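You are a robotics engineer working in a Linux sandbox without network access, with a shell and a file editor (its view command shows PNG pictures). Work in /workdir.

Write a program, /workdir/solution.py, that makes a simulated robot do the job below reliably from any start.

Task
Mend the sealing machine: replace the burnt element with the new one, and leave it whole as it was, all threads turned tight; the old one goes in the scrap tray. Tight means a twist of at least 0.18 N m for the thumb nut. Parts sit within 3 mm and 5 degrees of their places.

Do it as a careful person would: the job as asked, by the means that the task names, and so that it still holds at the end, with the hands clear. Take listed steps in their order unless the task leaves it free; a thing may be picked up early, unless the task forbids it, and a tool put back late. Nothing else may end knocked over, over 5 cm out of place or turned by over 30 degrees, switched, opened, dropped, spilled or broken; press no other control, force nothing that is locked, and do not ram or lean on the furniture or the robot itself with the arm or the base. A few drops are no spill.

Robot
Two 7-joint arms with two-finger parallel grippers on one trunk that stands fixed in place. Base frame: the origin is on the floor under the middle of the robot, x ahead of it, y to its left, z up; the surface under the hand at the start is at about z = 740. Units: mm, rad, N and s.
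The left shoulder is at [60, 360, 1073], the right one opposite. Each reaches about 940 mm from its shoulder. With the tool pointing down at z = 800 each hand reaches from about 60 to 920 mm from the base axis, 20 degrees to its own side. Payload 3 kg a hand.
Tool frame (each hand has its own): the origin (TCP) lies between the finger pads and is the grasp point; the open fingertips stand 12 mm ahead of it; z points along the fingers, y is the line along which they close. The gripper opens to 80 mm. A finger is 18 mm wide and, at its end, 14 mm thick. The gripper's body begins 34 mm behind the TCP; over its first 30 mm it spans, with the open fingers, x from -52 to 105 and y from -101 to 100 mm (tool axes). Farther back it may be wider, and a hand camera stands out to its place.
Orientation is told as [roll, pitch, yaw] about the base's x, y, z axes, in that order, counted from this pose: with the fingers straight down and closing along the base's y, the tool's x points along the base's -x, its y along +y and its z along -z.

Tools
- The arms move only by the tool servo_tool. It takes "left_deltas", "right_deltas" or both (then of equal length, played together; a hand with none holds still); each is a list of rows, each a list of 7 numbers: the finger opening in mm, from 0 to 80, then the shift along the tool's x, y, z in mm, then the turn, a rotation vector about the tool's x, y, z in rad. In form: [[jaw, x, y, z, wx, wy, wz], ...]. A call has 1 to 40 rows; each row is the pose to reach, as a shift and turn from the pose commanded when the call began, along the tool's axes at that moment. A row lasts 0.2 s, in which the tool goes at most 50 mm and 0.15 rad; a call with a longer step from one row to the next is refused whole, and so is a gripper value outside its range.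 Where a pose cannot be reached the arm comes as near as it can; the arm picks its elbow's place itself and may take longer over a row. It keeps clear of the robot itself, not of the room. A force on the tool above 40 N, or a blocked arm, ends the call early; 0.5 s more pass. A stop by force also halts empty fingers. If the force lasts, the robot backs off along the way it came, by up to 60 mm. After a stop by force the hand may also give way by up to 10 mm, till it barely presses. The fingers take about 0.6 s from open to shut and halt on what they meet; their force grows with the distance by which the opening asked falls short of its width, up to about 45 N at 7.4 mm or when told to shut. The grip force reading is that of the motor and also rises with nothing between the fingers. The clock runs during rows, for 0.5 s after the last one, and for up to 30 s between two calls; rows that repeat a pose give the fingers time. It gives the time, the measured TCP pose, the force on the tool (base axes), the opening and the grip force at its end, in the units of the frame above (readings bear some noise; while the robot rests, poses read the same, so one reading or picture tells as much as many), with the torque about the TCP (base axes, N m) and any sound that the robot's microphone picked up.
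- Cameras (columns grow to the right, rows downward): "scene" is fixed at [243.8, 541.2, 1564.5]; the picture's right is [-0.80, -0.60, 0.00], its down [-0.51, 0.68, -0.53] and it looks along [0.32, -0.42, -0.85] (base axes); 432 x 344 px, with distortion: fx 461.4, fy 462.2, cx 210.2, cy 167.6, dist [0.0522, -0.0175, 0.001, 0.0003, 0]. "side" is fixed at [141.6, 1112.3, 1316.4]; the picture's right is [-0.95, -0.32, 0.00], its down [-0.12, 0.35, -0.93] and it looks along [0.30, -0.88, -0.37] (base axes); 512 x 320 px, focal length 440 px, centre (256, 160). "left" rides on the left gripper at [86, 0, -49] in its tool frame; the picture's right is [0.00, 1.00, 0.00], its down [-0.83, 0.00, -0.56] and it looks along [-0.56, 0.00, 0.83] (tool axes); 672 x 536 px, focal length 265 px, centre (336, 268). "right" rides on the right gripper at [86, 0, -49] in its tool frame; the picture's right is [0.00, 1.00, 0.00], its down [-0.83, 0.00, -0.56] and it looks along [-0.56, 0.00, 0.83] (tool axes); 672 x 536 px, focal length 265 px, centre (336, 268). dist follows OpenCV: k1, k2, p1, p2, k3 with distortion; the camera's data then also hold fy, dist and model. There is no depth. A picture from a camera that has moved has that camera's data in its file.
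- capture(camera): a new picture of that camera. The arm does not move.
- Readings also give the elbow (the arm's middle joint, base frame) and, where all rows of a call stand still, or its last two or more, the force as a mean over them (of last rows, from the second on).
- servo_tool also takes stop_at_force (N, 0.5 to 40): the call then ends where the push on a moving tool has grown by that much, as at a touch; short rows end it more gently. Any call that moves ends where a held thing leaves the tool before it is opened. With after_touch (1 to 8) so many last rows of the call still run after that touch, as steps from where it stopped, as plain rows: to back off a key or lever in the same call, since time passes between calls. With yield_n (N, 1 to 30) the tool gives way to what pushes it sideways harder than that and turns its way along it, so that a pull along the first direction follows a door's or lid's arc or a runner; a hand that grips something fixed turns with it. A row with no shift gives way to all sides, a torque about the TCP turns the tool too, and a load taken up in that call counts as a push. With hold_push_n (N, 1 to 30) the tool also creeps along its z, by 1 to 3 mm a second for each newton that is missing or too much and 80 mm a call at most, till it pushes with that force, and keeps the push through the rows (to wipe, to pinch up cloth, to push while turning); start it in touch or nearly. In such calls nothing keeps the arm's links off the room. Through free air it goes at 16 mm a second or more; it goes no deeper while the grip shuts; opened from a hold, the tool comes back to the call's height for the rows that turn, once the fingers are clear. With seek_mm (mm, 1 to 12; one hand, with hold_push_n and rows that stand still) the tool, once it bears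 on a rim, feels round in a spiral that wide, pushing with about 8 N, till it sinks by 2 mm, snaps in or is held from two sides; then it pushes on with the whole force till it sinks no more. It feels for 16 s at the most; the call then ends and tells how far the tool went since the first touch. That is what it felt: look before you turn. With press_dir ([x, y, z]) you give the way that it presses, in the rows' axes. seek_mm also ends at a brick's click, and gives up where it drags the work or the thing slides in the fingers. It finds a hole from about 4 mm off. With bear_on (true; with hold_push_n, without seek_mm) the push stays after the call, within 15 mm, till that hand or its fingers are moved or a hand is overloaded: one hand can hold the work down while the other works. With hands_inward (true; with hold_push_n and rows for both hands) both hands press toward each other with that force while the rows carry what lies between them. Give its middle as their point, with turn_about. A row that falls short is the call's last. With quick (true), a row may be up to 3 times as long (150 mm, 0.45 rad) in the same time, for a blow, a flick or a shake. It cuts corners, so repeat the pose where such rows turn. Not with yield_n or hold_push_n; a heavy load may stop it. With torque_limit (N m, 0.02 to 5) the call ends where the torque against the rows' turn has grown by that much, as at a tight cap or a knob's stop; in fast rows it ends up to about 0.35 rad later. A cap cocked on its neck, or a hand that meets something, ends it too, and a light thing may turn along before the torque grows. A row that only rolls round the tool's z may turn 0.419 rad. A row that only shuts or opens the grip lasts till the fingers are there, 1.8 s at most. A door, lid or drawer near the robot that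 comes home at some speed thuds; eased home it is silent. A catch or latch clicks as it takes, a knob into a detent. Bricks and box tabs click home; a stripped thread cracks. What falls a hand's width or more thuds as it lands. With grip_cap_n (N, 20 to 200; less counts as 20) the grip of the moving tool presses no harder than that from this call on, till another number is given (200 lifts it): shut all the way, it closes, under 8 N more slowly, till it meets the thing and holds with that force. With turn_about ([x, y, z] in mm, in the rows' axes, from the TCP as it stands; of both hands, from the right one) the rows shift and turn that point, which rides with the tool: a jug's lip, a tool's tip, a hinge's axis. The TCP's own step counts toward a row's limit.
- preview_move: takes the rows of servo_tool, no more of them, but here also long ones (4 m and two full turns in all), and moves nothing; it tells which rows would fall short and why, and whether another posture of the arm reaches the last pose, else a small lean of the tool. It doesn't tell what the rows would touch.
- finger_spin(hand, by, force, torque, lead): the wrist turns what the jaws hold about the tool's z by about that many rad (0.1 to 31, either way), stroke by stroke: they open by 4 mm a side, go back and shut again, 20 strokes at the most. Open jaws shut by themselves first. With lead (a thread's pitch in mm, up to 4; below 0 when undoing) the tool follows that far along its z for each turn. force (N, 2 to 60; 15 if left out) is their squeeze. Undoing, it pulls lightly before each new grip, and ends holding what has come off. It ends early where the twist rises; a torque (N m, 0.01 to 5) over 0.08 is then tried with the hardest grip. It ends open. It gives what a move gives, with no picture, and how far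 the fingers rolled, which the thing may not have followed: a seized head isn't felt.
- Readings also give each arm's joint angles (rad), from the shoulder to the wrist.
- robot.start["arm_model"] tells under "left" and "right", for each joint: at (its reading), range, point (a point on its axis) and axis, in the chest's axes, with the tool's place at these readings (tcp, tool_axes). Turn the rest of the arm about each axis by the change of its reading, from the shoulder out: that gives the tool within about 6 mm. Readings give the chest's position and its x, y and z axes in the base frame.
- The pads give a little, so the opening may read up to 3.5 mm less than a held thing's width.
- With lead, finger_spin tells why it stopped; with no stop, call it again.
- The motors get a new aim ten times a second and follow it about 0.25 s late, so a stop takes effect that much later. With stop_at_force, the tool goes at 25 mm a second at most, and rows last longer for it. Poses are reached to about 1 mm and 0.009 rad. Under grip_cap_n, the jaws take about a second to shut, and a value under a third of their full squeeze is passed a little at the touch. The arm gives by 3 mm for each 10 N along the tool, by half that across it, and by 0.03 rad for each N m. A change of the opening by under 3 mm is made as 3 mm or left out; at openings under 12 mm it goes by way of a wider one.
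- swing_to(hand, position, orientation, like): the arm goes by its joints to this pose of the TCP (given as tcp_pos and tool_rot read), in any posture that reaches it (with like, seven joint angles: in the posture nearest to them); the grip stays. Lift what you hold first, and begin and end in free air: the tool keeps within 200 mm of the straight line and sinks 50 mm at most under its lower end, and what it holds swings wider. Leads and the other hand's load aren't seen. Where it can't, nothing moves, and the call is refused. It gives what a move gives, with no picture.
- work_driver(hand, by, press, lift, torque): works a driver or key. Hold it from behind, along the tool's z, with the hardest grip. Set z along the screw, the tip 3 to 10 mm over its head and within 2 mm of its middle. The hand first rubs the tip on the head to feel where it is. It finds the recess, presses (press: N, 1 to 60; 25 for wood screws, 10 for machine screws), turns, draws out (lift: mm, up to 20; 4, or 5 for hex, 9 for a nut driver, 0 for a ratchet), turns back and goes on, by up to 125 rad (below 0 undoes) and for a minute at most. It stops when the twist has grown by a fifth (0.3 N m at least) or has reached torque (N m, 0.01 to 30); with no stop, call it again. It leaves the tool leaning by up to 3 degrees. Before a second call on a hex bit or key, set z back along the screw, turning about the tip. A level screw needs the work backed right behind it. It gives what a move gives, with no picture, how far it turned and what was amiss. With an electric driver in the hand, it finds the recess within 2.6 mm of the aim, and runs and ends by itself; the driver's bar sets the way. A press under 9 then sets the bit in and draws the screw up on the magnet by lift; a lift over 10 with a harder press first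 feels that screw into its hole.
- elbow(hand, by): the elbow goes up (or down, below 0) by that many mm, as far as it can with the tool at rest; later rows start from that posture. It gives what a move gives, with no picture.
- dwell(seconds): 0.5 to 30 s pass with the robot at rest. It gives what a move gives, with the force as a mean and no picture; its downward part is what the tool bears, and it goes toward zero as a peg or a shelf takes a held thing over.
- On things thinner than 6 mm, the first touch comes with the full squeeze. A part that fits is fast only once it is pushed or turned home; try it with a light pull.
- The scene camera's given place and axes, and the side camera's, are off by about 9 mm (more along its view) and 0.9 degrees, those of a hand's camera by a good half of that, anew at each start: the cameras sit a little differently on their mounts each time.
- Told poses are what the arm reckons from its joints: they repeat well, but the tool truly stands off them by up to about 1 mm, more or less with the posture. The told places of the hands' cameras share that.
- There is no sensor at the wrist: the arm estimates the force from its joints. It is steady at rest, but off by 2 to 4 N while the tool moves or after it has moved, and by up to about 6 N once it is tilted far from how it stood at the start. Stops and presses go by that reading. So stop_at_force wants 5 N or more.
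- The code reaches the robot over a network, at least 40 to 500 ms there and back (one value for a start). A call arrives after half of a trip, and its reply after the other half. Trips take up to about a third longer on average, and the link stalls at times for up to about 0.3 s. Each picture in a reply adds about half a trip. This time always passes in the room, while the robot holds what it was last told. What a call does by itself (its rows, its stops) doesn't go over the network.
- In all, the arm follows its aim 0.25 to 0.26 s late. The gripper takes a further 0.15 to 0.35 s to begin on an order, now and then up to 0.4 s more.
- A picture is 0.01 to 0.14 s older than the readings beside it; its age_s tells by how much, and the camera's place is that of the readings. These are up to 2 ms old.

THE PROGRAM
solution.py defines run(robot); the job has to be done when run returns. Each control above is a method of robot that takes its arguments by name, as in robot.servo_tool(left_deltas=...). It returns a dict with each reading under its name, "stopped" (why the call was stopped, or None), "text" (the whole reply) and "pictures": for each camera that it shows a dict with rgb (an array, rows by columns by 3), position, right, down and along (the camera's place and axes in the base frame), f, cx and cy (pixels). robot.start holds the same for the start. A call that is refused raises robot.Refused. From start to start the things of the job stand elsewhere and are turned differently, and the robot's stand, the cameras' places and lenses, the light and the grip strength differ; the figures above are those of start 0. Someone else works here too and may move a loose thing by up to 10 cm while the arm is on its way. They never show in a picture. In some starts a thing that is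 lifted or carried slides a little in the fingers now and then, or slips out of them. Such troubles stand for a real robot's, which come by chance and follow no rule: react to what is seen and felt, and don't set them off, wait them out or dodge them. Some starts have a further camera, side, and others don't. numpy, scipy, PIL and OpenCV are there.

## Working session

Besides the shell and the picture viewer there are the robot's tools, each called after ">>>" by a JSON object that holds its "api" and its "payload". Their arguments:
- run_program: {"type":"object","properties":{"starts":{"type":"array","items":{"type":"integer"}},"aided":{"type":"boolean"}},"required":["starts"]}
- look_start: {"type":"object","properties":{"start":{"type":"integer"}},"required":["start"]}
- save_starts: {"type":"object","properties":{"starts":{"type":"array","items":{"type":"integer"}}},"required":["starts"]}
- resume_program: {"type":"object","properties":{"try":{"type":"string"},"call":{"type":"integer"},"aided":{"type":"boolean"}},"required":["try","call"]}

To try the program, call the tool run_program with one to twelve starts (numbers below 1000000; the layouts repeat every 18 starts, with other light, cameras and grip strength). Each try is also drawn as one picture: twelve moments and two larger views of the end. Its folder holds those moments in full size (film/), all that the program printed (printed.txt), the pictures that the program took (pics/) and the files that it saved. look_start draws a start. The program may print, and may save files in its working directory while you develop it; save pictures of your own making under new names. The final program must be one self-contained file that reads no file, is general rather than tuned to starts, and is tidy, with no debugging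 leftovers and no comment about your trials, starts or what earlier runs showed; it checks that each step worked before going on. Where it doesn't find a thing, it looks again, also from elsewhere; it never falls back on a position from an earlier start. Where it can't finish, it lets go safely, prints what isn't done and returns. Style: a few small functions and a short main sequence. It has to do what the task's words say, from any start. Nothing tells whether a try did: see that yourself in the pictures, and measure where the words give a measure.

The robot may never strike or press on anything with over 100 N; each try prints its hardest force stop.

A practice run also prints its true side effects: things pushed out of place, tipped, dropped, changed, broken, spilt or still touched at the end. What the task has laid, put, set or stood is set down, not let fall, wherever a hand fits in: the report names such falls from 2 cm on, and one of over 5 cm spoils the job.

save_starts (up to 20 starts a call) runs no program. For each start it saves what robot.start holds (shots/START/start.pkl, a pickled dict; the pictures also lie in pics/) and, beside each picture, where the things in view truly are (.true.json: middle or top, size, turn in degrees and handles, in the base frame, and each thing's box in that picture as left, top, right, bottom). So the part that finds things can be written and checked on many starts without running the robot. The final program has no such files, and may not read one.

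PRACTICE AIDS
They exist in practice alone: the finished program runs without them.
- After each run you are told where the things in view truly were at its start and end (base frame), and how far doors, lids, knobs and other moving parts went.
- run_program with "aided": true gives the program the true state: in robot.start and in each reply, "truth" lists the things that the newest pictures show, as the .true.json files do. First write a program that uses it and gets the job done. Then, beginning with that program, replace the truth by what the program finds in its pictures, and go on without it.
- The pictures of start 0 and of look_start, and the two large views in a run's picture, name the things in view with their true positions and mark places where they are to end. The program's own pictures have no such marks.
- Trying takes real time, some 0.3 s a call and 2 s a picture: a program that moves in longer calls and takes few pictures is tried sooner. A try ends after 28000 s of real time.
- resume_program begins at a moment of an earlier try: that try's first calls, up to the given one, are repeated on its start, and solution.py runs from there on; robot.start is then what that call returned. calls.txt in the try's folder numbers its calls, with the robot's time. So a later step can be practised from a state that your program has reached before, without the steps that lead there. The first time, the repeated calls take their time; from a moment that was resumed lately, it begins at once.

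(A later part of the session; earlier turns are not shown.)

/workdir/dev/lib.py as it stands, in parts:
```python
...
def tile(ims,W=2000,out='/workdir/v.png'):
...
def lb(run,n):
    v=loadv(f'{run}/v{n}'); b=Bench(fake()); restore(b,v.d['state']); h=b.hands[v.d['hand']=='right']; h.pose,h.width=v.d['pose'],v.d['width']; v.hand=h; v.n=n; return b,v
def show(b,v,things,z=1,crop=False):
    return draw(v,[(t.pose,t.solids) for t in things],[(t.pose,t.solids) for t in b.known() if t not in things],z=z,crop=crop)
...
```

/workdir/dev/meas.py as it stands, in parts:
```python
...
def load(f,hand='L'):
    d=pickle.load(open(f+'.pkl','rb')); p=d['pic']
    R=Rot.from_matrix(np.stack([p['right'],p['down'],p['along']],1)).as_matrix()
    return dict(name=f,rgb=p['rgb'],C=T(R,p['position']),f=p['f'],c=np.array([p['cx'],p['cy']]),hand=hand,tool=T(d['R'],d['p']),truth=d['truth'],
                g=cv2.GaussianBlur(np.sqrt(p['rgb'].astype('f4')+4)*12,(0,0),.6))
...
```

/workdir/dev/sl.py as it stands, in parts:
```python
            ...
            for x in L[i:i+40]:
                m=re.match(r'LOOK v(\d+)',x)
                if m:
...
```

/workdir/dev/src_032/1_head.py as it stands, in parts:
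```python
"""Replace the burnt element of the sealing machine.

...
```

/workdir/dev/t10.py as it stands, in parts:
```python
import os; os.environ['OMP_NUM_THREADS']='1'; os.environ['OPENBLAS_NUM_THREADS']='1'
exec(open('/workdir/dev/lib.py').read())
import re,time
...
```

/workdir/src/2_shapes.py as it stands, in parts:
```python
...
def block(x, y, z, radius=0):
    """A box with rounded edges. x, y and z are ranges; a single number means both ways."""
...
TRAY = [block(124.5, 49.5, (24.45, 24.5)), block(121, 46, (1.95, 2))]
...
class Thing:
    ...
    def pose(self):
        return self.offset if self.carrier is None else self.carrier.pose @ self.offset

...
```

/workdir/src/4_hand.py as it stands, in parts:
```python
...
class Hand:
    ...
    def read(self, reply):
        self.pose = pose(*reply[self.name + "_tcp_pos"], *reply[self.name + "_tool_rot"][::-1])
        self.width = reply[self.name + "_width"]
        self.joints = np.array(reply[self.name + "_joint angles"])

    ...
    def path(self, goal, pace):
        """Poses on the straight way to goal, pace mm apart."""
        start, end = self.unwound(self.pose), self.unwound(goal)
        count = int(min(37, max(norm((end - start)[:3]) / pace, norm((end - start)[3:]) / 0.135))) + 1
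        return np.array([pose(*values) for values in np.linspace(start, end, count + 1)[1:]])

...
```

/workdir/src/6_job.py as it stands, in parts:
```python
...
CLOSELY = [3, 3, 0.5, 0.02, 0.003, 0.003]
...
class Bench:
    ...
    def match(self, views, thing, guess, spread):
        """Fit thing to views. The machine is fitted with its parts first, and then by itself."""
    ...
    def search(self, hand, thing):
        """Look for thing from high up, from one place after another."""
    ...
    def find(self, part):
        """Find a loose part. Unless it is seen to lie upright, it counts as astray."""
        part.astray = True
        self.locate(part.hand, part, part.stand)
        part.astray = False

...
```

```bash
cd /workdir; f=runs/034_start38/log.txt; grep -n "^==\|TROUBLE" $f | cut -c1-100 | sed -n 14,24p;  grep -n "TROUBLE" $f | cut -c1-100; awk '/== scrap/{f=1} /TROUBLE/{if(f)exit} f' $f | grep "LOOK\|FIT.*tray" | cut -c1-110 | tail -42
```

```text
361:== take clamp frame c159 t493 cpu60
386:== set_down clamp frame c175 t520 cpu64
412:== park tape cover c194 t556 cpu65
418:== take tape cover c199 t564 cpu66
442:== set_down tape cover c214 t589 cpu68
464:== scrap burnt element c229 t622 cpu69
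469:== take burnt element c233 t629 cpu69
534:!! TROUBLE scrap the scrap tray is not seen clearly
536:== scrap burnt element c266 t680 cpu77
566:== set_down burnt element c274 t691 cpu83
593:== refit new element c289 t717 cpu84
534:!! TROUBLE scrap the scrap tray is not seen clearly
1118:!! TROUBLE refit the machine is not seen clearly
1197:!! TROUBLE refit the machine is not seen clearly
1236:!! TROUBLE take the press arm is not where it was
1238:!! TROUBLE refit the press arm is not where it was
1338:!! TROUBLE set_down the press arm has swung in the fingers
1340:!! TROUBLE refit the press arm has swung in the fingers
1379:!! TROUBLE park the press arm is not where it was
1381:!! TROUBLE refit the press arm is not where it was
1442:!! TROUBLE park the press arm is not to be seen
1444:!! TROUBLE refit the press arm is not to be seen
1503:!! TROUBLE park the press arm is not to be seen
1505:!! TROUBLE refit the press arm is not to be seen
1564:!! TROUBLE park the press arm is not to be seen
1566:!! TROUBLE refit the press arm is not to be seen
1625:!! TROUBLE park the press arm is not to be seen
1627:!! TROUBLE refit the press arm is not to be seen
1686:!! TROUBLE park the press arm is not to be seen
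1688:!! TROUBLE refit the press arm is not to be seen
LOOK v46 c233 right 386.1 -340.1 1110.4 | -1 1 -1
LOOK v47 c236 right 587.9 51.1 900.7 | 1006 -3 -6
LOOK v48 c239 right 586.2 51.2 850.4 | 1008 5 -4
LOOK v49 c241 right 587.1 51.0 813.0 | 1008 0 1
LOOK v50 c252 right 655.2 -252.1 901.0 | -46 -1 2
   FIT v50 scrap tray s3 q0.24 at 655.7 -251.9 739.5 | 3092 -2 1  d -0.3 -0.2 -0.1 | -1 -0 -0
   FIT v50 scrap tray s20 q0.36 at 687.5 -253.8 737.9 | 3094 5 -5  d -27.6 0.7 -2.1 | -6 5 -5
   FIT v50 scrap tray s20 q0.36 at 687.6 -253.8 737.9 | 3094 5 -5  d 2.4 1.9 -2.1 | -6 5 -5
   FIT v50 scrap tray s20 q0.36 at 656.9 -252.4 737.8 | 3093 2 -6  d -27.0 2.2 -2.2 | -7 2 -6
   FIT v50 scrap tray s20 q0.37 at 687.5 -253.9 737.8 | 3094 3 -4  d -31.9 0.4 -1.7 | 2 5 -5
LOOK v51 c255 right 385.7 -340.0 1110.4 | -3 -2 1
   FIT v51 scrap tray s3 q0.91 at 655.0 -251.9 739.6 | 3095 -2 1  d 0.3 -0.1 -0.0 | 2 0 0
LOOK v52 c258 right 655.2 -253.0 899.3 | -52 -3 -3
   FIT v52 scrap tray s3 q0.21 at 656.5 -251.7 739.6 | 3093 -2 1  d -1.4 -0.2 -0.1 | -2 -0 -0
   FIT v52 scrap tray s20 q0.39 at 688.1 -253.7 737.7 | 3094 4 -6  d -28.1 0.6 -2.3 | -6 4 -6
   FIT v52 scrap tray s20 q0.39 at 688.1 -253.7 737.7 | 3094 4 -6  d 1.9 1.8 -2.3 | -6 4 -6
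   FIT v52 scrap tray s20 q0.41 at 656.9 -252.2 737.7 | 3093 2 -7  d -27.0 2.1 -2.3 | -7 2 -7
   FIT v52 scrap tray s20 q0.40 at 657.0 -252.2 737.7 | 3093 1 -6  d -0.5 0.5 -1.9 | 1 3 -7
LOOK v53 c261 right 385.9 -340.1 1110.1 | 0 -2 -1
   FIT v53 scrap tray s3 q0.89 at 655.1 -252.1 739.6 | 3095 -2 1  d -0.1 0.2 0.0 | 1 0 0
LOOK v54 c264 right 654.4 -254.1 900.1 | -51 -1 2
   FIT v54 scrap tray s3 q0.22 at 655.8 -251.8 739.6 | 3093 -2 1  d -0.7 -0.3 -0.0 | -2 -0 -0
   FIT v54 scrap tray s20 q0.44 at 691.1 -254.0 737.7 | 3094 5 -7  d -31.2 0.7 -2.3 | -6 5 -7
   FIT v54 scrap tray s20 q0.44 at 691.2 -254.0 737.8 | 3094 5 -7  d -1.2 1.9 -2.2 | -6 5 -7
   FIT v54 scrap tray s20 q0.34 at 655.9 -252.2 737.8 | 3094 3 -8  d -26.0 2.2 -2.2 | -6 3 -8
   FIT v54 scrap tray s20 q0.24 at 663.1 -252.6 737.6 | 3094 1 -7  d -7.3 0.4 -2.0 | 1 3 -8
LOOK v55 c266 right 690.7 -254.1 899.4 | -51 4 -5
   FIT v55 scrap tray s3 q0.15 at 691.1 -254.1 737.8 | 3092 4 -7  d -0.0 0.2 0.0 | -1 -0 -0
   FIT v55 scrap tray s20 q0.65 at 656.9 -252.4 737.9 | 3092 -2 -7  d 3.1 0.6 -2.1 | -8 -2 -7
   FIT v55 scrap tray s20 q0.10 at 689.9 -254.0 737.9 | 3093 -1 -7  d -0.0 2.0 -2.1 | -7 -1 -7
   FIT v55 scrap tray s20 q0.09 at 720.8 -255.6 737.9 | 3093 4 -5  d -0.8 0.5 -2.1 | -7 4 -5
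   FIT v55 scrap tray s20 q0.60 at 681.0 -253.6 737.7 | 3092 -2 -9  d 10.1 -0.0 -0.0 | -0 -6 -2
```

```bash
cd /workdir; f=runs/034_start38/log.txt; sed -n '1040,1385p' $f | grep "LOOK\|TROUBLE\|^==\|FIT.*press\|stopped\|FALLEN\|machine s1" | awk '/machine s1/{k++; if(k>2)next} /LOOK/{k=0} {print}' | cut -c1-125 | tail -75
```

```text
== take press arm c610 t1502 cpu166
LOOK v127 c614 right 686.4 -404.0 900.2 | 64 1 -0
   FIT v127 press arm s3 q0.14 at 690.5 -399.0 739.9 | 45 -0 -0  d -0.1 4.9 0.0 | -19 0 -0
   FIT v127 press arm s20 q0.50 at 638.1 -363.4 739.5 | 57 1 3  d -5.7 -9.8 -0.5 | 7 1 3
   FIT v127 press arm s20 q0.50 at 620.5 -365.5 739.3 | -3070 -3 -3  d -3.3 11.0 -0.7 | 22 -3 -3
   FIT v127 press arm s20 q0.35 at 703.6 -359.7 739.3 | 71 -0 3  d -0.2 -9.3 -0.7 | 21 -0 3
   FIT v127 press arm s20 q0.09 at 683.5 -361.2 740.0 | -3109 0 0  d -6.4 9.8 -0.0 | -18 0 0
   FIT v127 press arm s20 q0.28 at 673.6 -361.2 739.5 | 59 0 3  d -0.2 -7.9 -0.5 | 9 0 3
   FIT v127 press arm s20 q0.27 at 637.3 -364.3 739.2 | -3070 -3 -3  d 9.8 9.1 -0.8 | 22 -3 -3
   FIT v127 press arm s20 q0.28 at 687.0 -395.1 739.9 | 61 -1 -1  d -3.3 4.0 -0.0 | 16 -0 -0
LOOK v128 c617 right 386.0 -340.2 1110.3 | 2 -2 2
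   FIT v128 press arm s3 q0.00 at 690.8 -403.9 739.9 | 65 -0 -0  d -0.0 -0.0 0.0 | 0 0 -0
   FIT v128 press arm s20 q0.51 at 653.0 -360.6 740.0 | 37 1 -0  d 12.6 2.4 0.0 | 37 1 -0
   FIT v128 press arm s20 q0.44 at 622.2 -355.7 739.9 | -3099 -2 0  d -8.6 -7.3 -0.1 | 43 -2 0
   FIT v128 press arm s20 q0.48 at 655.2 -360.5 739.9 | 38 -1 -1  d -15.2 2.5 -0.1 | 38 -1 -1
   FIT v128 press arm s20 q0.41 at 622.9 -355.7 739.8 | -3099 -0 0  d 20.7 -7.3 -0.2 | 42 -0 0
   FIT v128 press arm s20 q0.41 at 613.7 -362.0 740.0 | 37 0 -1  d 3.3 4.0 -0.0 | 37 0 -1
   FIT v128 press arm s20 q0.39 at 582.9 -357.4 740.0 | -3096 -0 0  d 0.7 -8.6 -0.0 | 46 -0 0
   FIT v128 press arm s20 q0.09 at 689.1 -389.1 739.8 | -35 -1 -1  d -0.8 14.8 -0.1 | -100 -1 -1
LOOK v129 c620 right 625.9 -357.1 901.2 | -3098 5 -4
   FIT v129 press arm s3 q0.24 at 622.2 -354.6 739.9 | -3087 -2 1  d 0.0 -1.1 -0.0 | 12 -0 0
   FIT v129 press arm s20 q0.16 at 508.5 -371.4 740.1 | 166 -1 -0  d -17.2 7.0 0.1 | 66 -1 -0
   FIT v129 press arm s20 q0.04 at 527.8 -369.1 739.4 | -3030 4 0  d -28.9 -7.4 -0.6 | 11 4 0
   FIT v129 press arm s20 q0.20 at 583.7 -360.8 739.7 | 123 -3 -0  d -7.9 4.5 -0.3 | -27 -3 -0
   FIT v129 press arm s20 q0.44 at 558.6 -367.1 739.8 | -3083 -8 -0  d 7.0 -1.9 -0.2 | -91 -8 -0
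   FIT v129 press arm s20 q0.17 at 508.1 -371.4 739.9 | 166 -0 0  d 12.0 -0.2 -0.1 | 16 -0 0
   FIT v129 press arm s20 q0.03 at 470.1 -376.3 740.0 | -3013 0 -0  d -0.4 -0.6 0.0 | -21 0 -0
   FIT v129 press arm s20 q0.45 at 598.6 -367.6 740.3 | -3060 -5 -0  d 24.2 11.7 0.3 | 27 -3 -1
LOOK v130 c622 right 563.0 -366.0 899.5 | -3084 0 3
   FIT v130 press arm s3 q0.50 at 557.8 -367.0 739.7 | -3081 -9 -0  d 0.8 -0.1 -0.0 | 2 -0 -0
   FIT v130 press arm s20 q0.12 at 507.9 -369.8 740.1 | 153 0 -1  d -17.9 5.7 0.1 | 53 0 -1
   FIT v130 press arm s20 q0.07 at 496.1 -377.7 739.9 | -3039 -3 -0  d 3.7 1.0 -0.1 | 2 -3 -0
   FIT v130 press arm s20 q0.12 at 507.4 -369.6 740.0 | 157 2 -1  d 11.6 1.7 0.0 | 7 2 -1
   FIT v130 press arm s20 q0.08 at 493.1 -375.8 739.3 | -3048 2 -0  d -23.2 2.3 -0.7 | -57 2 -0
   FIT v130 press arm s20 q0.08 at 563.1 -361.7 740.0 | 149 -0 -1  d 7.7 8.3 -0.0 | 49 -0 -1
   FIT v130 press arm s20 q0.44 at 525.9 -376.4 740.1 | -3086 -0 -0  d 4.1 2.7 0.1 | -44 -0 -0
   FIT v130 press arm s20 q0.67 at 555.3 -367.0 738.2 | -3083 -16 0  d 2.5 -0.2 -1.6 | -2 -7 0
   FIT v130 press arm s3 q0.67 at 555.3 -367.0 738.1 | -3083 -16 0  d -0.0 0.0 -0.1 | 0 -0 0
LOOK v131 c625 right 559.3 -366.7 822.1 | -3084 5 -3
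   FIT v131 press arm s3 q0.35 at 555.2 -365.8 738.1 | -3092 -16 0  d 0.1 -1.1 -0.0 | -10 0 0
   FIT v131 press arm s4 q0.68 at 555.1 -366.4 734.3 | -3091 -7 1  d 0.1 -0.6 -3.8 | -9 9 1
LOOK v132 c627 right 560.1 -366.1 759.6 | -3090 0 1
   FIT v132 press arm s3 q0.57 at 555.2 -367.8 734.0 | -3071 -7 1  d -0.0 1.4 -0.3 | 20 -1 -0
   FIT v132 press arm s4 q0.45 at 555.2 -368.0 727.5 | -3109 -31 0  d -0.1 1.6 -6.9 | -17 -24 -1
== set_down press arm c633 t1550 cpu172
LOOK v133 c637 right 583.4 42.6 895.2 | 1006 28 -5
   FIT v133 press arm s2 q0.03 at 586.1 46.3 870.0 | 1006 28 -4  d -0.0 -0.2 -0.1 | -0 -0 1
   FIT v133 press arm s8 q0.90 at 591.0 53.7 866.7 | 1015 -157 -6  d -0.0 -0.3 -6.1 | 7 115 1
   FIT v133 press arm s8 q0.90 at 588.6 49.8 865.9 | 1014 -156 -4  d 0.0 -0.3 -5.2 | 7 -34 1
   FIT v133 press arm s8 q0.76 at 586.4 45.8 864.1 | 994 -80 -3  d -0.0 -0.7 -6.0 | -13 -108 2
!! TROUBLE set_down the press arm has swung in the fingers
!! TROUBLE refit the press arm has swung in the fingers
== refit press arm c637 t1558 cpu172
== park press arm c637 t1558 cpu172
== set_down press arm c637 t1558 cpu173
LOOK v134 c641 right 663.2 -420.6 900.3 | 2693 188 -0
   FIT v134 press arm s2 q0.92 at 655.5 -416.5 870.1 | 2699 7 0  d -0.0 -0.0 0.1 | -1 4 0
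LOOK v135 c643 right 664.7 -419.9 808.7 | 2693 188 -0
   FIT v135 press arm s2 q0.94 at 657.1 -415.7 778.4 | 2699 5 0  d 0.0 -0.1 -0.2 | 0 -2 0
  c653 t1592 r n40 {'stop_at_force': 6} [665.4, -420.6, 765.2] [2.694, 0.188, 0.002] w 32.0 F [-4.0, -0.2, -3.8] Tz -0.04 j3 
LOOK v136 c658 right 660.3 -417.3 900.2 | 2703 6 -5
   FIT v136 press arm s3 q0.26 at 656.8 -415.9 740.0 | 2694 -0 -0  d 0.0 0.4 0.0 | -10 -0 -0
   FIT v136 press arm s20 q0.08 at 593.1 -385.2 739.8 | 2692 -6 1  d 16.2 -11.2 -0.2 | -8 -6 1
   FIT v136 press arm s20 q0.06 at 608.0 -424.3 740.0 | -445 -0 1  d -12.7 -17.8 0.0 | -3 -0 1
   FIT v136 press arm s20 q0.41 at 631.2 -403.8 738.8 | 2692 -10 1  d 4.6 -12.8 -1.2 | -8 -10 1
   FIT v136 press arm s20 q0.08 at 657.6 -420.2 740.0 | -468 -0 -0  d -0.4 9.2 -0.0 | -27 -0 -0
   FIT v136 press arm s20 q0.46 at 666.7 -422.0 738.2 | 2703 -7 1  d -1.7 -12.2 -1.8 | 3 -7 1
   FIT v136 press arm s20 q0.13 at 689.2 -431.4 740.0 | -450 2 -1  d -0.6 13.3 0.0 | -8 2 -1
   FIT v136 press arm s20 q0.37 at 656.2 -417.2 738.2 | 2703 -10 -0  d -0.0 1.5 -1.8 | 8 -10 -0
   FIT v136 press arm s3 q0.34 at 667.1 -421.1 738.2 | 2693 -7 1  d -0.0 -1.0 -0.1 | -9 -0 0
   FIT v136 press arm s4 q0.51 at 667.0 -421.7 733.3 | 2697 10 1  d -0.3 -0.4 -4.9 | -5 17 0
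!! TROUBLE park the press arm is not where it was
!! TROUBLE refit the press arm is not where it was
== refit press arm c658 t1599 cpu175
== park press arm c658 t1599 cpu175
```

```bash
cd /workdir; cat > /tmp/a.py <<'E'
exec(open('/workdir/dev/lib.py').read())
ims=[]
import re
L=open('/workdir/runs/034_start38/log.txt').read()
i=L.find('== refit press arm'); n0=int(re.search(r'LOOK v(\d+)',L[i:])[1])
for n in (50,n0+1,127,128,130,136):
    b,v=lb('034_start38',n)
    print(n,[(t['name'][:5],t['centre'],t['yaw'],t['tilt']) for t in v.truth if t['name'] in('press arm','sealing machine','scrap tray') and 'centre' in t])
    things=[b.tray] if n==50 else [b.machine] if n<127 else [b.arm]
    ims.append(show(b,v,things))
tile(ims,W=2020)
print(L[i:i+2600])
E
python3 /tmp/a.py | cut -c1-150
```

```text
50 [('seali', [572.0, 37.0, 795.0], -122.0, 0), ('press', [678.0, -404.0, 763.0], -177.0, 0), ('scrap', [656.0, -251.0, 752.0], -93.0, 0)]
112 [('seali', [571.0, 38.0, 795.0], -122.0, 0), ('press', [678.0, -404.0, 763.0], -177.0, 0), ('scrap', [656.0, -251.0, 752.0], -93.0, 0)]
127 [('seali', [571.0, 38.0, 795.0], -122.0, 0), ('press', [645.0, -362.0, 760.0], -177.0, 178), ('scrap', [656.0, -251.0, 752.0], -93.0, 0)]
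128 [('seali', [571.0, 38.0, 795.0], -122.0, 0), ('press', [645.0, -362.0, 760.0], -177.0, 178)]
130 [('seali', [571.0, 38.0, 795.0], -122.0, 0), ('press', [645.0, -362.0, 760.0], -177.0, 178), ('scrap', [656.0, -251.0, 752.0], -93.0, 0)]
136 [('seali', [573.0, 42.0, 795.0], -122.0, 0), ('press', [743.0, -458.0, 760.0], 154.0, 178), ('scrap', [656.0, -251.0, 752.0], -93.0, 0)]
== refit press arm c563 t1402 cpu121
  c564 t1404 l n8  [648.8, 149.2, 900.6] [-2.138, 0.002, 0.0] w 38.2 F [0.8, -1.4, -1.1] Tz 0.01 j3 0.094 ey 300 
  c565 t1406 l n6  [559.8, 300.5, 899.8] [-2.136, 0.002, 0.0] w 38.2 F [1.0, -1.2, -1.1] Tz -0.19 j3 0.049 ey 347 
  c566 t1409 l swing [386.1, 340.2, 1109.9] j3 0.003 ey 369 
  c567 t1411 l n2 {'grip_cap_n': 200} [386.3, 340.2, 1110.0] [0.003, -0.003, 0.001] w 80.0 F [0.2, -1.1, 0.4] Tz -0.05 j3 0.005 ey 368 
LOOK v111 c568 right 386.3 -339.9 1110.5 | -2 1 -2
  c569 t1413 r swing [551.4, -249.7, 899.3] j3 -0.005 ey -332 
  c570 t1415 r n8  [538.9, -20.6, 900.2] [1.005, -0.002, 0.002] w 80.0 F [-2.3, -0.4, 0.6] Tz -0.08 j3 0.138 ey -265 
LOOK v112 c571 right 538.6 -20.4 900.5 | 1005 -2 2
   FIT v112 machine s3 q0.52 at 586.1 51.0 798.0 | -2137 1 -0  d 0.4 0.2 0.0 | 1 1 -0
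   FIT v112 machine s1 q0.58 at 585.5 51.4 798.1 | -2132 1 -0  d 0.0 -0.8 0.1 | 5 0 0
   FIT v112 machine s20 q0.36 at 564.9 17.5 799.5 | 1006 -11 16  d 9.0 -1.0 1.5 | 6 -11 16
   FIT v112 machine s1 q0.73 at 564.5 17.7 799.2 | 1010 -11 16  d -0.0 0.4 -0.2 | 3 0 0
   FIT v112 machine s20 q0.49 at 586.3 51.1 798.7 | -2137 1 4  d -9.2 0.5 0.7 | 5 1 4
   FIT v112 machine s1 q0.58 at 585.4 51.4 798.5 | -2132 1 3  d 0.1 -0.9 -0.2 | 5 1 -1
   FIT v112 machine s20 q0.32 at 542.2 -18.4 798.8 | 1006 -10 18  d 5.6 -1.2 0.8 | 6 -10 18
   FIT v112 machine s1 q0.57 at 541.5 -18.9 798.6 | 1009 -9 18  d -0.7 0.3 -0.2 | 3 0 0
   FIT v112 machine s20 q0.25 at 569.6 24.9 799.0 | -2135 8 -21  d -17.3 0.4 1.0 | 7 8 -21
   FIT v112 machine s1 q0.28 at 569.3 25.1 798.8 | -2132 8 -21  d 0.0 -0.3 -0.2 | 2 -0 -0
   FIT v112 machine s20 q0.18 at 499.8 -85.2 797.9 | 1010 -3 11  d -34.3 -1.4 -0.1 | 10 -3 11
   FIT v112 machine s1 q0.20 at 499.8 -85.2 797.9 | 1010 -3 11  d 0.0 0.0 -0.0 | 0 -0 -0
   FIT v112 machine s20 q0.34 at 542.6 -17.7 798.6 | -2136 6 -18  d -6.0 0.6 0.6 | 6 6 -18
   FIT v112 machine s1 q0.59 at 542.0 -18.1 798.4 | -2132 6 -18  d 0.7 -0.3 -0.2 | 4 -0 -0
   FIT v112 machine s20 q0.54 at 586.1 51.0 798.3 | -2137 4 -2  d -0.0 0.7 0.2 | -4 3 -2
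   FIT v112 machine s1 q0.59 at 585.5 51.3 798.3 | -2132 4 -2  d 0.0 -0.7 0.0 | 4 -0 0
  c572 t1421 r n4  [497.4, -90.8, 899.9] [1.007, 0.0, -0.007] w 80.0 F [-1.0, 2.1, 2.6] Tz 0.04 j3 0.129 ey -295 
LOOK v113 c573 right 497.1 -90.3 900.3 | 1006 0 -7
   FIT v113 machine s3 q0.05 at 541.8 -18.9 798.0 | -2130 0 -0  d 0.8 0.2 0.0 | 2 0 -0
   FIT v113 machine s1 q0.04 at 541.2 -18.5 798.0 | -2132 -0 -0  d -0.1 -0.7 0.0 | -2 -0 0
   FIT v113 machine s20 q0.24 at 569.2 24.6 800.5 | 1009 -3 4  d 17.4 -0.9 2.5 | 9 -3
```

View /workdir/v.png

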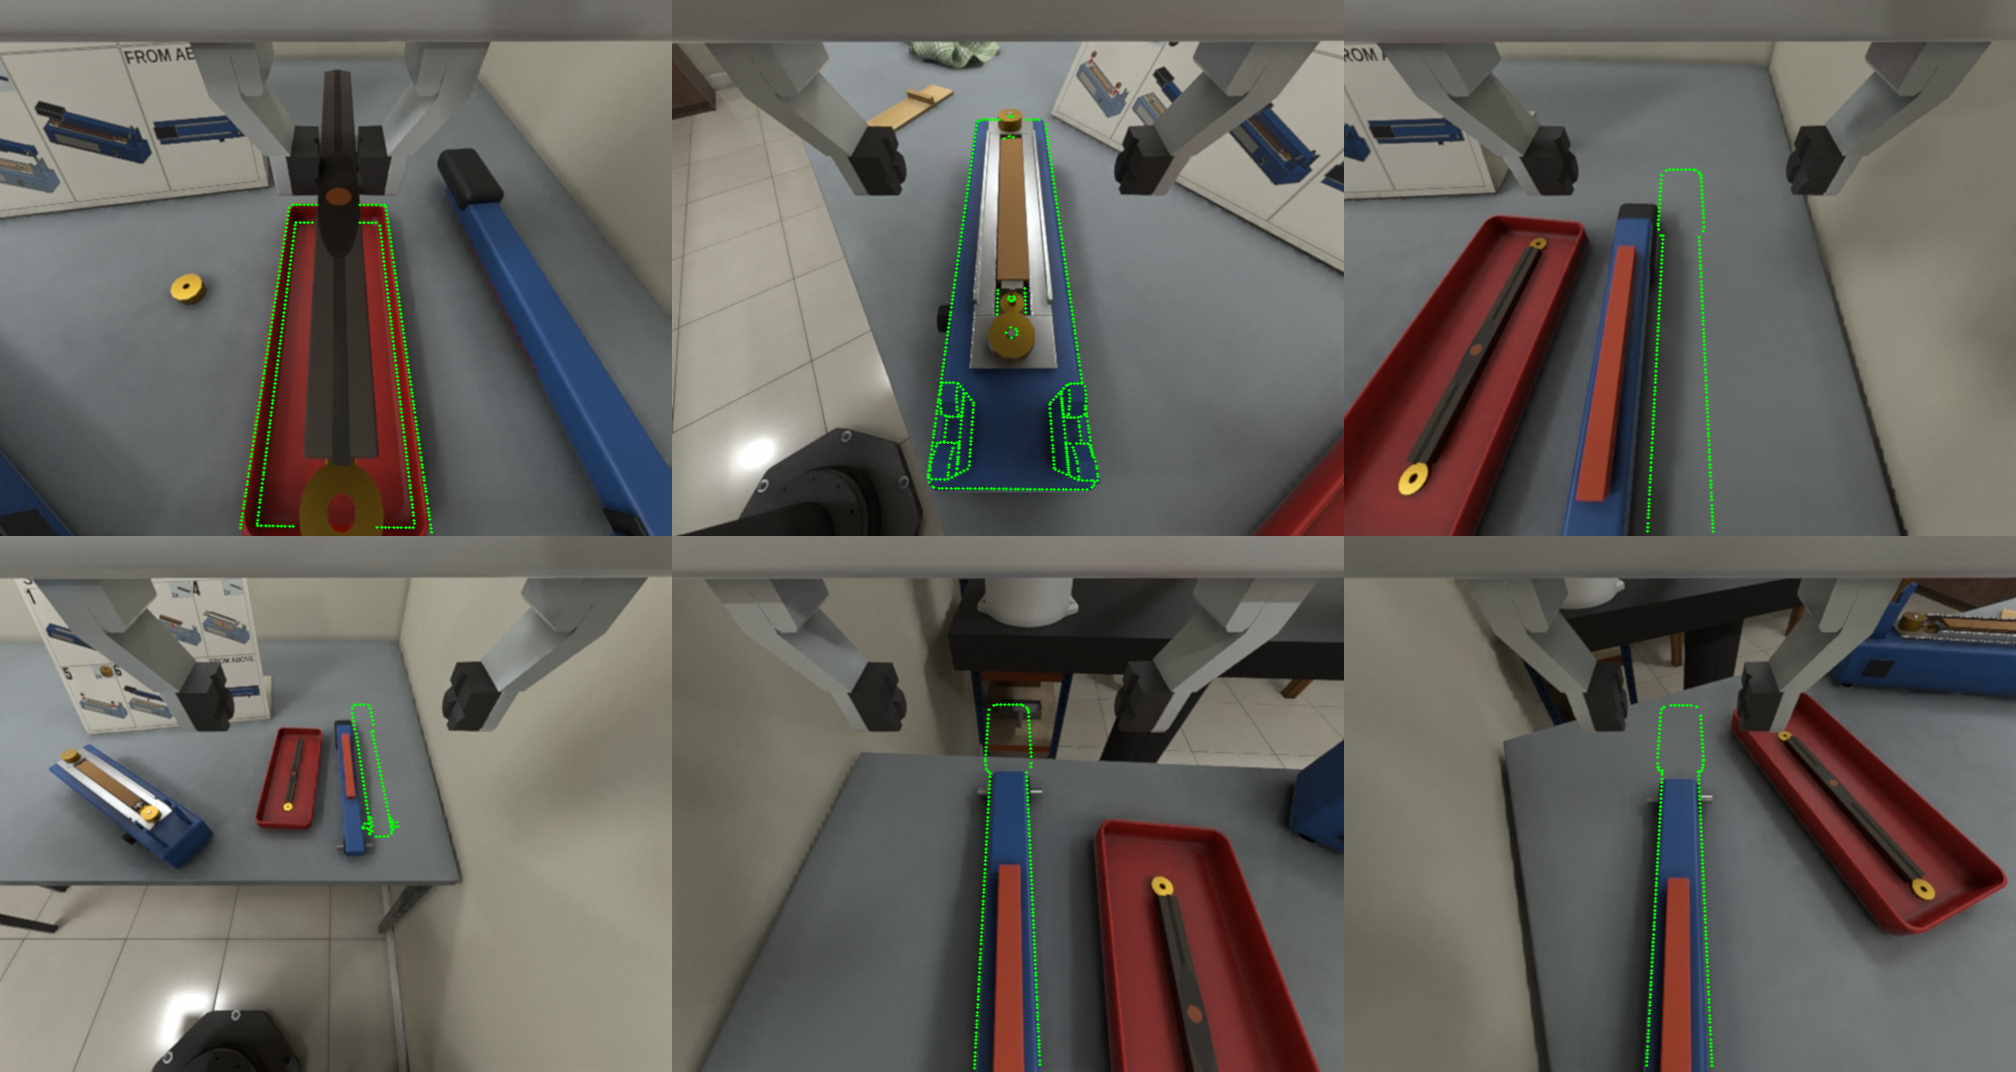

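```bash
cd /workdir; cat > dev/mv.py <<'E'
# list jumps of loose parts between consecutive views while not held
import sys,glob,pickle,re,os,numpy as np
for d in sorted(glob.glob('/workdir/runs/'+sys.argv[1])):
    if not os.path.exists(d+'/log.txt'): continue
    n=1; last={}
    while os.path.exists(f'{d}/v{n}.pkl'):
        v=pickle.load(open(f'{d}/v{n}.pkl','rb')); st=v.get('state')
        if not st: break
        names=['sealing machine','scrap tray','spares rest','press arm','thumb nut','thumb nut','clamp frame','tape cover','burnt element','new element']
        for k,(name,(car,off)) in enumerate(zip(names,st['things'])):
            ts=[t for t in v['truth'] or [] if t['name']==name and 'centre' in t]
            if car is not None or off is None or (k>2 and st.get('astray',[0]*9)[k-3] and k not in last): last.pop(k,None); continue
            if name=='thumb nut': ts=[t for t in ts if np.hypot(*(np.array(t['centre'][:2])-np.array(off)[:2,3]))<120 and t['centre'][2]<800]
            if not ts: continue
            t=ts[0]
            if k in last and np.linalg.norm(np.subtract(t['centre'],last[k][1]['centre']))>12:
                a=last[k][1]; print(d.split('/')[-1],name,f'v{last[k][0]}->v{n}',a['centre'],a['yaw'],a['tilt'],'->',t['centre'],t['yaw'],t['tilt'],'hand',v['pose'][:3,3].round())
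            last[k]=(n,t)
        n+=1
E
python3 dev/mv.py '0[23]*' | grep -v "032_start29\|032_start25 press" | cut -c1-170
```

```text
022_start0 press arm v91->v92 [649.0, -395.0, 763.0] 179.0 0 -> [650.0, -411.0, 761.0] 178.0 51 hand [ 387. -341. 1110.]
022_start5 thumb nut v70->v71 [407.0, 438.0, 746.0] 173.0 0 -> [352.0, 492.0, 746.0] 159.0 0 hand [407. 438. 754.]
022_start7 thumb nut v84->v85 [813.0, -260.0, 746.0] 72.0 0 -> [836.0, -355.0, 746.0] 70.0 0 hand [ 811. -258.  755.]
023_start10 press arm v82->v83 [620.0, -449.0, 763.0] -159.0 0 -> [599.0, -484.0, 760.0] -161.0 178 hand [ 628. -446.  797.]
024_start16 press arm v93->v94 [720.0, -390.0, 763.0] -170.0 0 -> [659.0, -409.0, 763.0] -170.0 0 hand [ 729. -389.  765.]
026_start21 press arm v108->v109 [585.0, -401.0, 763.0] -180.0 0 -> [587.0, -430.0, 761.0] 179.0 51 hand [ 386. -340. 1110.]
026_start26 burnt element v52->v53 [457.0, -435.0, 744.0] -51.0 0 -> [518.0, -477.0, 744.0] -50.0 0 hand [ 456. -435.  761.]
026_start26 tape cover v83->v84 [406.0, 240.0, 746.0] -79.0 0 -> [436.0, 165.0, 746.0] -94.0 0 hand [ 386.  340. 1110.]
032_start22 press arm v53->v54 [662.0, -391.0, 763.0] 165.0 0 -> [667.0, -351.0, 761.0] -173.0 51 hand [ 386. -340. 1110.]
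032_start23 clamp frame v93->v94 [815.0, 378.0, 747.0] -66.0 1 -> [455.0, 332.0, 758.0] -43.0 13 hand [ 385.  340. 1110.]
032_start25 new element v80->v81 [541.0, 326.0, 760.0] -4.0 0 -> [550.0, 184.0, 744.0] 27.0 0 hand [ 385.  340. 1110.]
032_start30 new element v70->v71 [599.0, 348.0, 760.0] 14.0 0 -> [600.0, 328.0, 760.0] 2.0 0 hand [ 386.  340. 1110.]
034_start35 clamp frame v72->v73 [450.0, 607.0, 745.0] -75.0 0 -> [397.0, 609.0, 745.0] -77.0 0 hand [444. 633. 822.]
034_start37 press arm v106->v107 [568.0, -467.0, 763.0] 179.0 0 -> [568.0, -454.0, 763.0] -173.0 0 hand [ 386. -341. 1110.]
034_start38 press arm v123->v124 [678.0, -404.0, 763.0] -177.0 0 -> [645.0, -362.0, 760.0] -177.0 178 hand [ 686. -404.  822.]
034_start39 tape cover v65->v66 [468.0, 169.0, 746.0] -141.0 0 -> [424.0, 119.0, 746.0] -141.0 0 hand [468. 168. 765.]
034_start41 tape cover v65->v66 [366.0, 517.0, 746.0] 21.0 0 -> [362.0, 584.0, 746.0] 17.0 0 hand [367. 517. 757.]
034_start43 clamp frame v73->v74 [455.0, 530.0, 745.0] -68.0 0 -> [441.0, 590.0, 745.0] -68.0 0 hand [445. 555. 754.]
```

```bash
cd /workdir; cat > /tmp/a.py <<'E'
import os; os.environ['OMP_NUM_THREADS']='1'; os.environ['OPENBLAS_NUM_THREADS']='1'
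exec(open('/workdir/dev/lib.py').read())
import re
models={'now':TRAY,'rim':TRAY[:1],'rim2':[TRAY[0],block(122,47,(24.45,24.5))],'rim3':[block(124.8,49.8,(24.45,24.5)),block(122.8,47.8,(24.45,24.5))],'out':[block(124.8,49.8,(23.45,23.5))]}
R=[]
for d in sorted(glob.glob('/workdir/runs/03[24]_*')):
    run=d.split('/')[-1]; L=open(d+'/log.txt').read(); L=L[L.find('== park'):]
    for n in sorted({int(m) for m in re.findall(r'FIT v(\d+) scrap tray s3',L)})[:3]:
        b,v=lb(run,n); t=[t for t in v.truth if t['name']=='scrap tray' and 'centre' in t][0]
        row=[]
        for k,m in models.items():
            b.tray.solids=m; p,q=b.match([v],b.tray,b.tray.pose,CLOSELY); row.append([q,*(inv(p)@np.r_[t['centre'],1])[:2],b.match([v],b.tray,b.tray.pose@pose(35),CLOSELY)[1]])
        R.append(row)
R=np.array(R); print(len(R),list(models)); print(np.percentile(R[:,:,0],[0,5,25,50],axis=0)); print('err',np.abs(R[:,:,1:3]).max(0).T); print('false',np.percentile(R[:,:,3],[50,90,100],axis=0))
E
python3 /tmp/a.py
```

```text
Traceback (most recent call last):
  File "/tmp/a.py", line 9, in <module>
    b,v=lb(run,n); t=[t for t in v.truth if t['name']=='scrap tray' and 'centre' in t][0]
                     ~~~~~~~~~~~~~~~~~~~~~~~~~~~~~~~~~~~~~~~~~~~~~~~~~~~~~~~~~~~~~~~~~^^^
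IndexError: list index out of range
```

```bash
cd /workdir; wc -l src/*; cat dev/build.sh; cat src/1_*; cat src/2_*
```

```text
   55 src/1_head.py
  173 src/2_shapes.py
  178 src/3_vision.py
  156 src/4_hand.py
  102 src/5_table.py
  506 src/6_job.py
 1170 total
cd /workdir; cat src/[1-6]_*.py > solution.py; [ "$1" = clean ] || cat dev/patch.py >> solution.py; python3 -c "import solution" 
"""Replace the burnt element of the sealing machine.

Lengths are in mm, angles in rad. A pose is a 4 x 4 matrix with z up. A hand's pose lies at its
TCP, with x pointing away from its camera. A thing's pose lies at the middle of its underside,
with x along its length; the machine's lies at the middle of its bed, with x toward the hinge.
"""
from itertools import product
from operator import itemgetter

import cv2
import numpy as np
from numpy.linalg import inv, norm
from scipy import ndimage
from scipy.optimize import least_squares
from scipy.spatial import ConvexHull
from scipy.spatial.transform import Rotation

TABLE = 740
RANDOM = np.random.default_rng(0)


class Trouble(Exception):
    """A step did not work out."""


# ---------------------------------------------------------------- poses

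def pose(x=0, y=0, z=0, yaw=0, pitch=0, roll=0):
    matrix = np.eye(4)
    matrix[:3, :3] = Rotation.from_euler("xyz", [roll, pitch, yaw]).as_matrix()
    matrix[:3, 3] = x, y, z
    return matrix


def coords(matrix):
    """The arguments of pose() that give this matrix."""
    return np.r_[matrix[:3, 3], Rotation.from_matrix(matrix[:3, :3]).as_euler("xyz")[::-1]]


def apply(matrix, points):
    return np.asarray(points, float) @ matrix[:3, :3].T + matrix[:3, 3]


def level(matrix, z=None):
    """The same pose without its tilt, and at the height z if that is given."""
    x, y, height, yaw = coords(matrix)[:4]
    return pose(x, y, height if z is None else z, yaw)


def wrap(angle):
    return (angle + np.pi) % (2 * np.pi) - np.pi


HALF_TURN = pose(yaw=np.pi)


# ---------------------------------------------------------------- shapes

class Solid:
    """A convex body: its faces hide things, and its edges can be matched to a picture."""

    def __init__(self, points):
        hull = ConvexHull(points)
        self.faces, self.volume = np.unique(hull.equations.round(4), axis=0), hull.volume
        face, corner = np.nonzero(hull.neighbors > np.arange(len(hull.neighbors))[:, None])
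        normals = hull.equations[np.c_[face, hull.neighbors[face, corner]], :3]
        ends = hull.points[hull.simplices[face[:, None], (corner[:, None] + [1, 2]) % 3]]
        bend = (normals[:, 0] * normals[:, 1]).sum(1)
        real = bend < 0.9999
        self.ends, self.normals, self.sharp = ends[real], normals[real], bend[real] < 0.5

    def edges(self, eye):
        """End points of the outline and the sharp edges, as seen from eye."""
        facing = (self.normals * (eye - self.ends[:, :1])).sum(2) > 0
        return self.ends[np.where(self.sharp, facing.any(1), facing.sum(1) == 1)]

    def hides(self, points, eye):
        start = points @ self.faces[:, :3].T + self.faces[:, 3] + 0.25
        slope = (eye - points) @ self.faces[:, :3].T + 1e-9
        enter = np.where(slope < 0, -start / slope, 0).max(1, initial=0)
        leave = np.where(slope > 0, -start / slope, 1).min(1, initial=1)
        return enter < leave


def block(x, y, z, radius=0):
    """A box with rounded edges. x, y and z are ranges; a single number means both ways."""
    spans = [sorted(s) if np.ndim(s) else (-s, s) for s in (x, y, z)]
    corners = np.array(list(product(*[(low + radius, high - radius) for low, high in spans])))
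    turn = np.arange(16) * np.pi / 8
    ring = np.c_[np.cos(turn), np.sin(turn), 0 * turn] * radius
    ball = np.vstack([np.roll(ring, k, axis=1) for k in range(3)])
    return Solid((corners[:, None] + ball).reshape(-1, 3))


def disc(x, radius, z, place=pose()):
    """A cylinder that is upright in the frame place; a very thin one serves as the rim of a hole."""
    turn = np.arange(24) * np.pi / 12
    return Solid(apply(place, [(x + radius * np.cos(a), radius * np.sin(a), h) for a in turn for h in z]))


def fingers(width):
    """Generous outlines of a gripper, in its hand's frame."""
    solids = [block((-33, 52), 101, (37, 90))]
    for side in (1, -1):
        for rings in ((-12.5, -1, 15), (8, -1, 17)), ((8, 6, 17), (22, 15, 28), (45, 0, 28)):
            solids.append(Solid([(x, side * (width / 2 + y), z) for x in (-11, 11)
                                 for z, *span in rings for y in span]))
    return solids


def underside(width):
    """Points all over the underside of a gripper and its camera, in its hand's frame."""
    patches = [((-34, 34), (-101, 101), 35), ((-105, -34), (-25, 25), 35)]
    for side, (*span, z) in product((1, -1), ((0, 14, -12), (14, 17, 2), (17, 28, 14))):
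        patches.append(((-9, 9), side * (width / 2 + np.array(span)), z))
    return np.array([point for *spans, z in patches for point in
                     product(*[np.linspace(*span, int(np.ptp(span) / 7) + 2) for span in spans], [z])])


BOTH = (1, -1)
PRONG = (4.3, 36.3), (4.3, 47.2), (9.2, 52.8), (13.7, 52.8), (13.7, 36.3)
MACHINE = ([block((-145, 184.6), 39.8, (-48.6, 0), 4.9), block(102, 9.1, (0.2, 0.25)),
            block((-115, 35), (-40.2, -40.15), (-43.3, -8.9))]
           + [block((149.3, 176.7), (20 * s, 25.8 * s), (0, 36.3)) for s in BOTH]
           + [Solid([(163 + x * end, y * s, z) for x, z in PRONG for y in (20, 25.8)])
              for s in BOTH for end in BOTH]
           + [disc(117 * s, 3, (0, 17)) for s in BOTH] + [disc(92 * s, 1.9, (0, 9)) for s in BOTH])
ELEMENT = ([block(84, 6.9, (0, 8.9))] + [disc(92 * s, 7.4, (0, 4.2)) for s in BOTH]
           + [disc(92 * s, 2.5, (4.2, 4.25)) for s in BOTH])
COVER = [block(80, 10.4, (1.5, 12.4))] + [block(80, (10.4 * s, 19 * s), (0, 1.5)) for s in BOTH]
FRAME = [solid for s in BOTH for solid in (
    block((102.3 * s, 133 * s), 24, (0, 2.5)), block(102.3, (11.6 * s, 24 * s), (0, 2.5)),
    block(95, (21.7 * s, 24 * s), (2.5, 10.1)), disc(117 * s, 3.85, (2.5, 2.55)))]
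NUT = [disc(0, 12.75, (0, 12)), disc(0, 3.3, (12, 12.05))]
ARM = ([block(78, 7, (0, 12.4)), disc(-163, 3.95, (-30, 30), pose(z=27, roll=np.pi / 2)),
        block((-178.4, 126), 16.2, (13.4, 35.1), 2.7), block((70.7, 151.7), 20.5, (22.8, 45.4), 6.7)]
       + [block((-173.8, -152.2), (16.2 * s, 18.8 * s), (15, 36)) for s in BOTH])
ARM_BACK = np.linspace([[-40, 0, 35.2]], [[60, 0, 35.2]], 20)
TRAY = [block(124.5, 49.5, (24.45, 24.5)), block(121, 46, (1.95, 2))]


# Colours are tests on a = log(red / green) and b = log(blue / green), both counted from the
# table's, and on the log of the brightness against the surroundings.
COLOURS = {
    "blue": lambda a, b, light: b - a > 0.25,
    "blue and black": lambda a, b, light: (b - a > 0.25) | (light < -0.6),
    "red": lambda a, b, light: a > 0.6,
    "orange": lambda a, b, light: (b < -0.4) & (a > 0.15) & (a < 0.6),
    "brass": lambda a, b, light: (b < -0.55) & (a < 0.6),
    "white": lambda a, b, light: (light > 0.1) & (np.hypot(a, b) < 0.2),
    "dark": lambda a, b, light: np.hypot(a - 0.14, b + 0.13) < np.where(light < -0.1, 0.2, 0.09),
    "steel": lambda a, b, light: (np.abs(light) > 0.07) & (np.hypot(a, b) < 0.15),
}


class Thing:
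    """Something that stands free or is borne by a carrier: a hand, or the machine."""

    def __init__(self, name, solids, colour, height=TABLE, symmetry=2):
        self.name, self.solids, self.colour = name, solids, COLOURS[colour]
        self.height, self.symmetry = height, symmetry
        corners = np.vstack([solid.ends.reshape(-1, 3) for solid in solids])
        self.low, self.high = corners.min(0), corners.max(0)
        self.ends = np.array([self.low, self.high]) * [1, 0, 0]
        self.carrier = self.offset = None

    @property
    def pose(self):
        return self.offset if self.carrier is None else self.carrier.pose @ self.offset

    def put(self, place, carrier=None):
        self.carrier = carrier
        self.offset = place if carrier is None else inv(carrier.pose) @ place

    def turns(self):
        """The turns after which it looks the same."""
        return np.array([pose(yaw=2 * np.pi * k / self.symmetry) for k in range(self.symmetry)])

    def nearest(self, place, model):
        """Of the poses that look like place, the one that is turned most like model, if any."""
        if model is None:
            return place
        return max(place @ self.turns(), key=lambda turned: turned[:, 0] @ model[:, 0])

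    def apart(self, one, other):
        """How far its ends lie apart in two poses."""
        if self.symmetry > 2:
            return norm((one - other)[:3, 3])
        return norm(apply(one - other, self.ends), axis=1).max()

    def covers(self, points, margin=0):
        """Which points lie within its outline as seen from above."""
        local = apply(inv(level(self.pose)), points)[..., :2]
        return ((local > self.low[:2] - margin) & (local < self.high[:2] + margin)).all(-1)

    def relief(self, points):
        """The height of its top over points, or 0 where it does not cover them."""
        local, heights = apply(inv(level(self.pose)), points)[..., :2], np.zeros(points.shape[:-1])
        for solid in self.solids:
            low, high = np.percentile(solid.ends, [0, 100], axis=(0, 1))
            heights[((local > low[:2]) & (local < high[:2])).all(-1)] = self.pose[2, 3] + high[2]
        return heights


class Part(Thing):
    """A part of the machine.

    seat is the pose in which it is set on the machine, and entry how far above that it is clear
    of everything; home is where it ends, which for a nut is lower by the length of its thread.
    grip is the hand's pose on it, width the opening at which the fingers meet it, and leeway
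    how far from its middle it can be gripped at need. From the pose stand the hand sees it best.
    """

    def __init__(self, name, solids, colour, hand, seat, entry, grip, width,
                 leeway=60, squeeze=200, thread=0, step=0, **more):
        super().__init__(name, solids, colour, **more)
        self.hand, self.seat, self.entry, self.home = hand, seat, entry, pose(z=-thread) @ seat
        self.grip, self.width, self.leeway, self.squeeze = grip, width, leeway, squeeze
        self.stand, self.astray = grip @ pose(step), False

    def put(self, place, carrier=None):
        super().put(place, carrier)
        self.astray &= carrier is None

    def hold(self):
        """The pose of the hand that bears it, in its frame, but leaning no more than a hand can."""
        *position, pitch, roll = coords(inv(self.offset))
        return pose(*position, np.clip(pitch, -0.2, 0.55), np.clip(roll, -0.54, 0.54))
```

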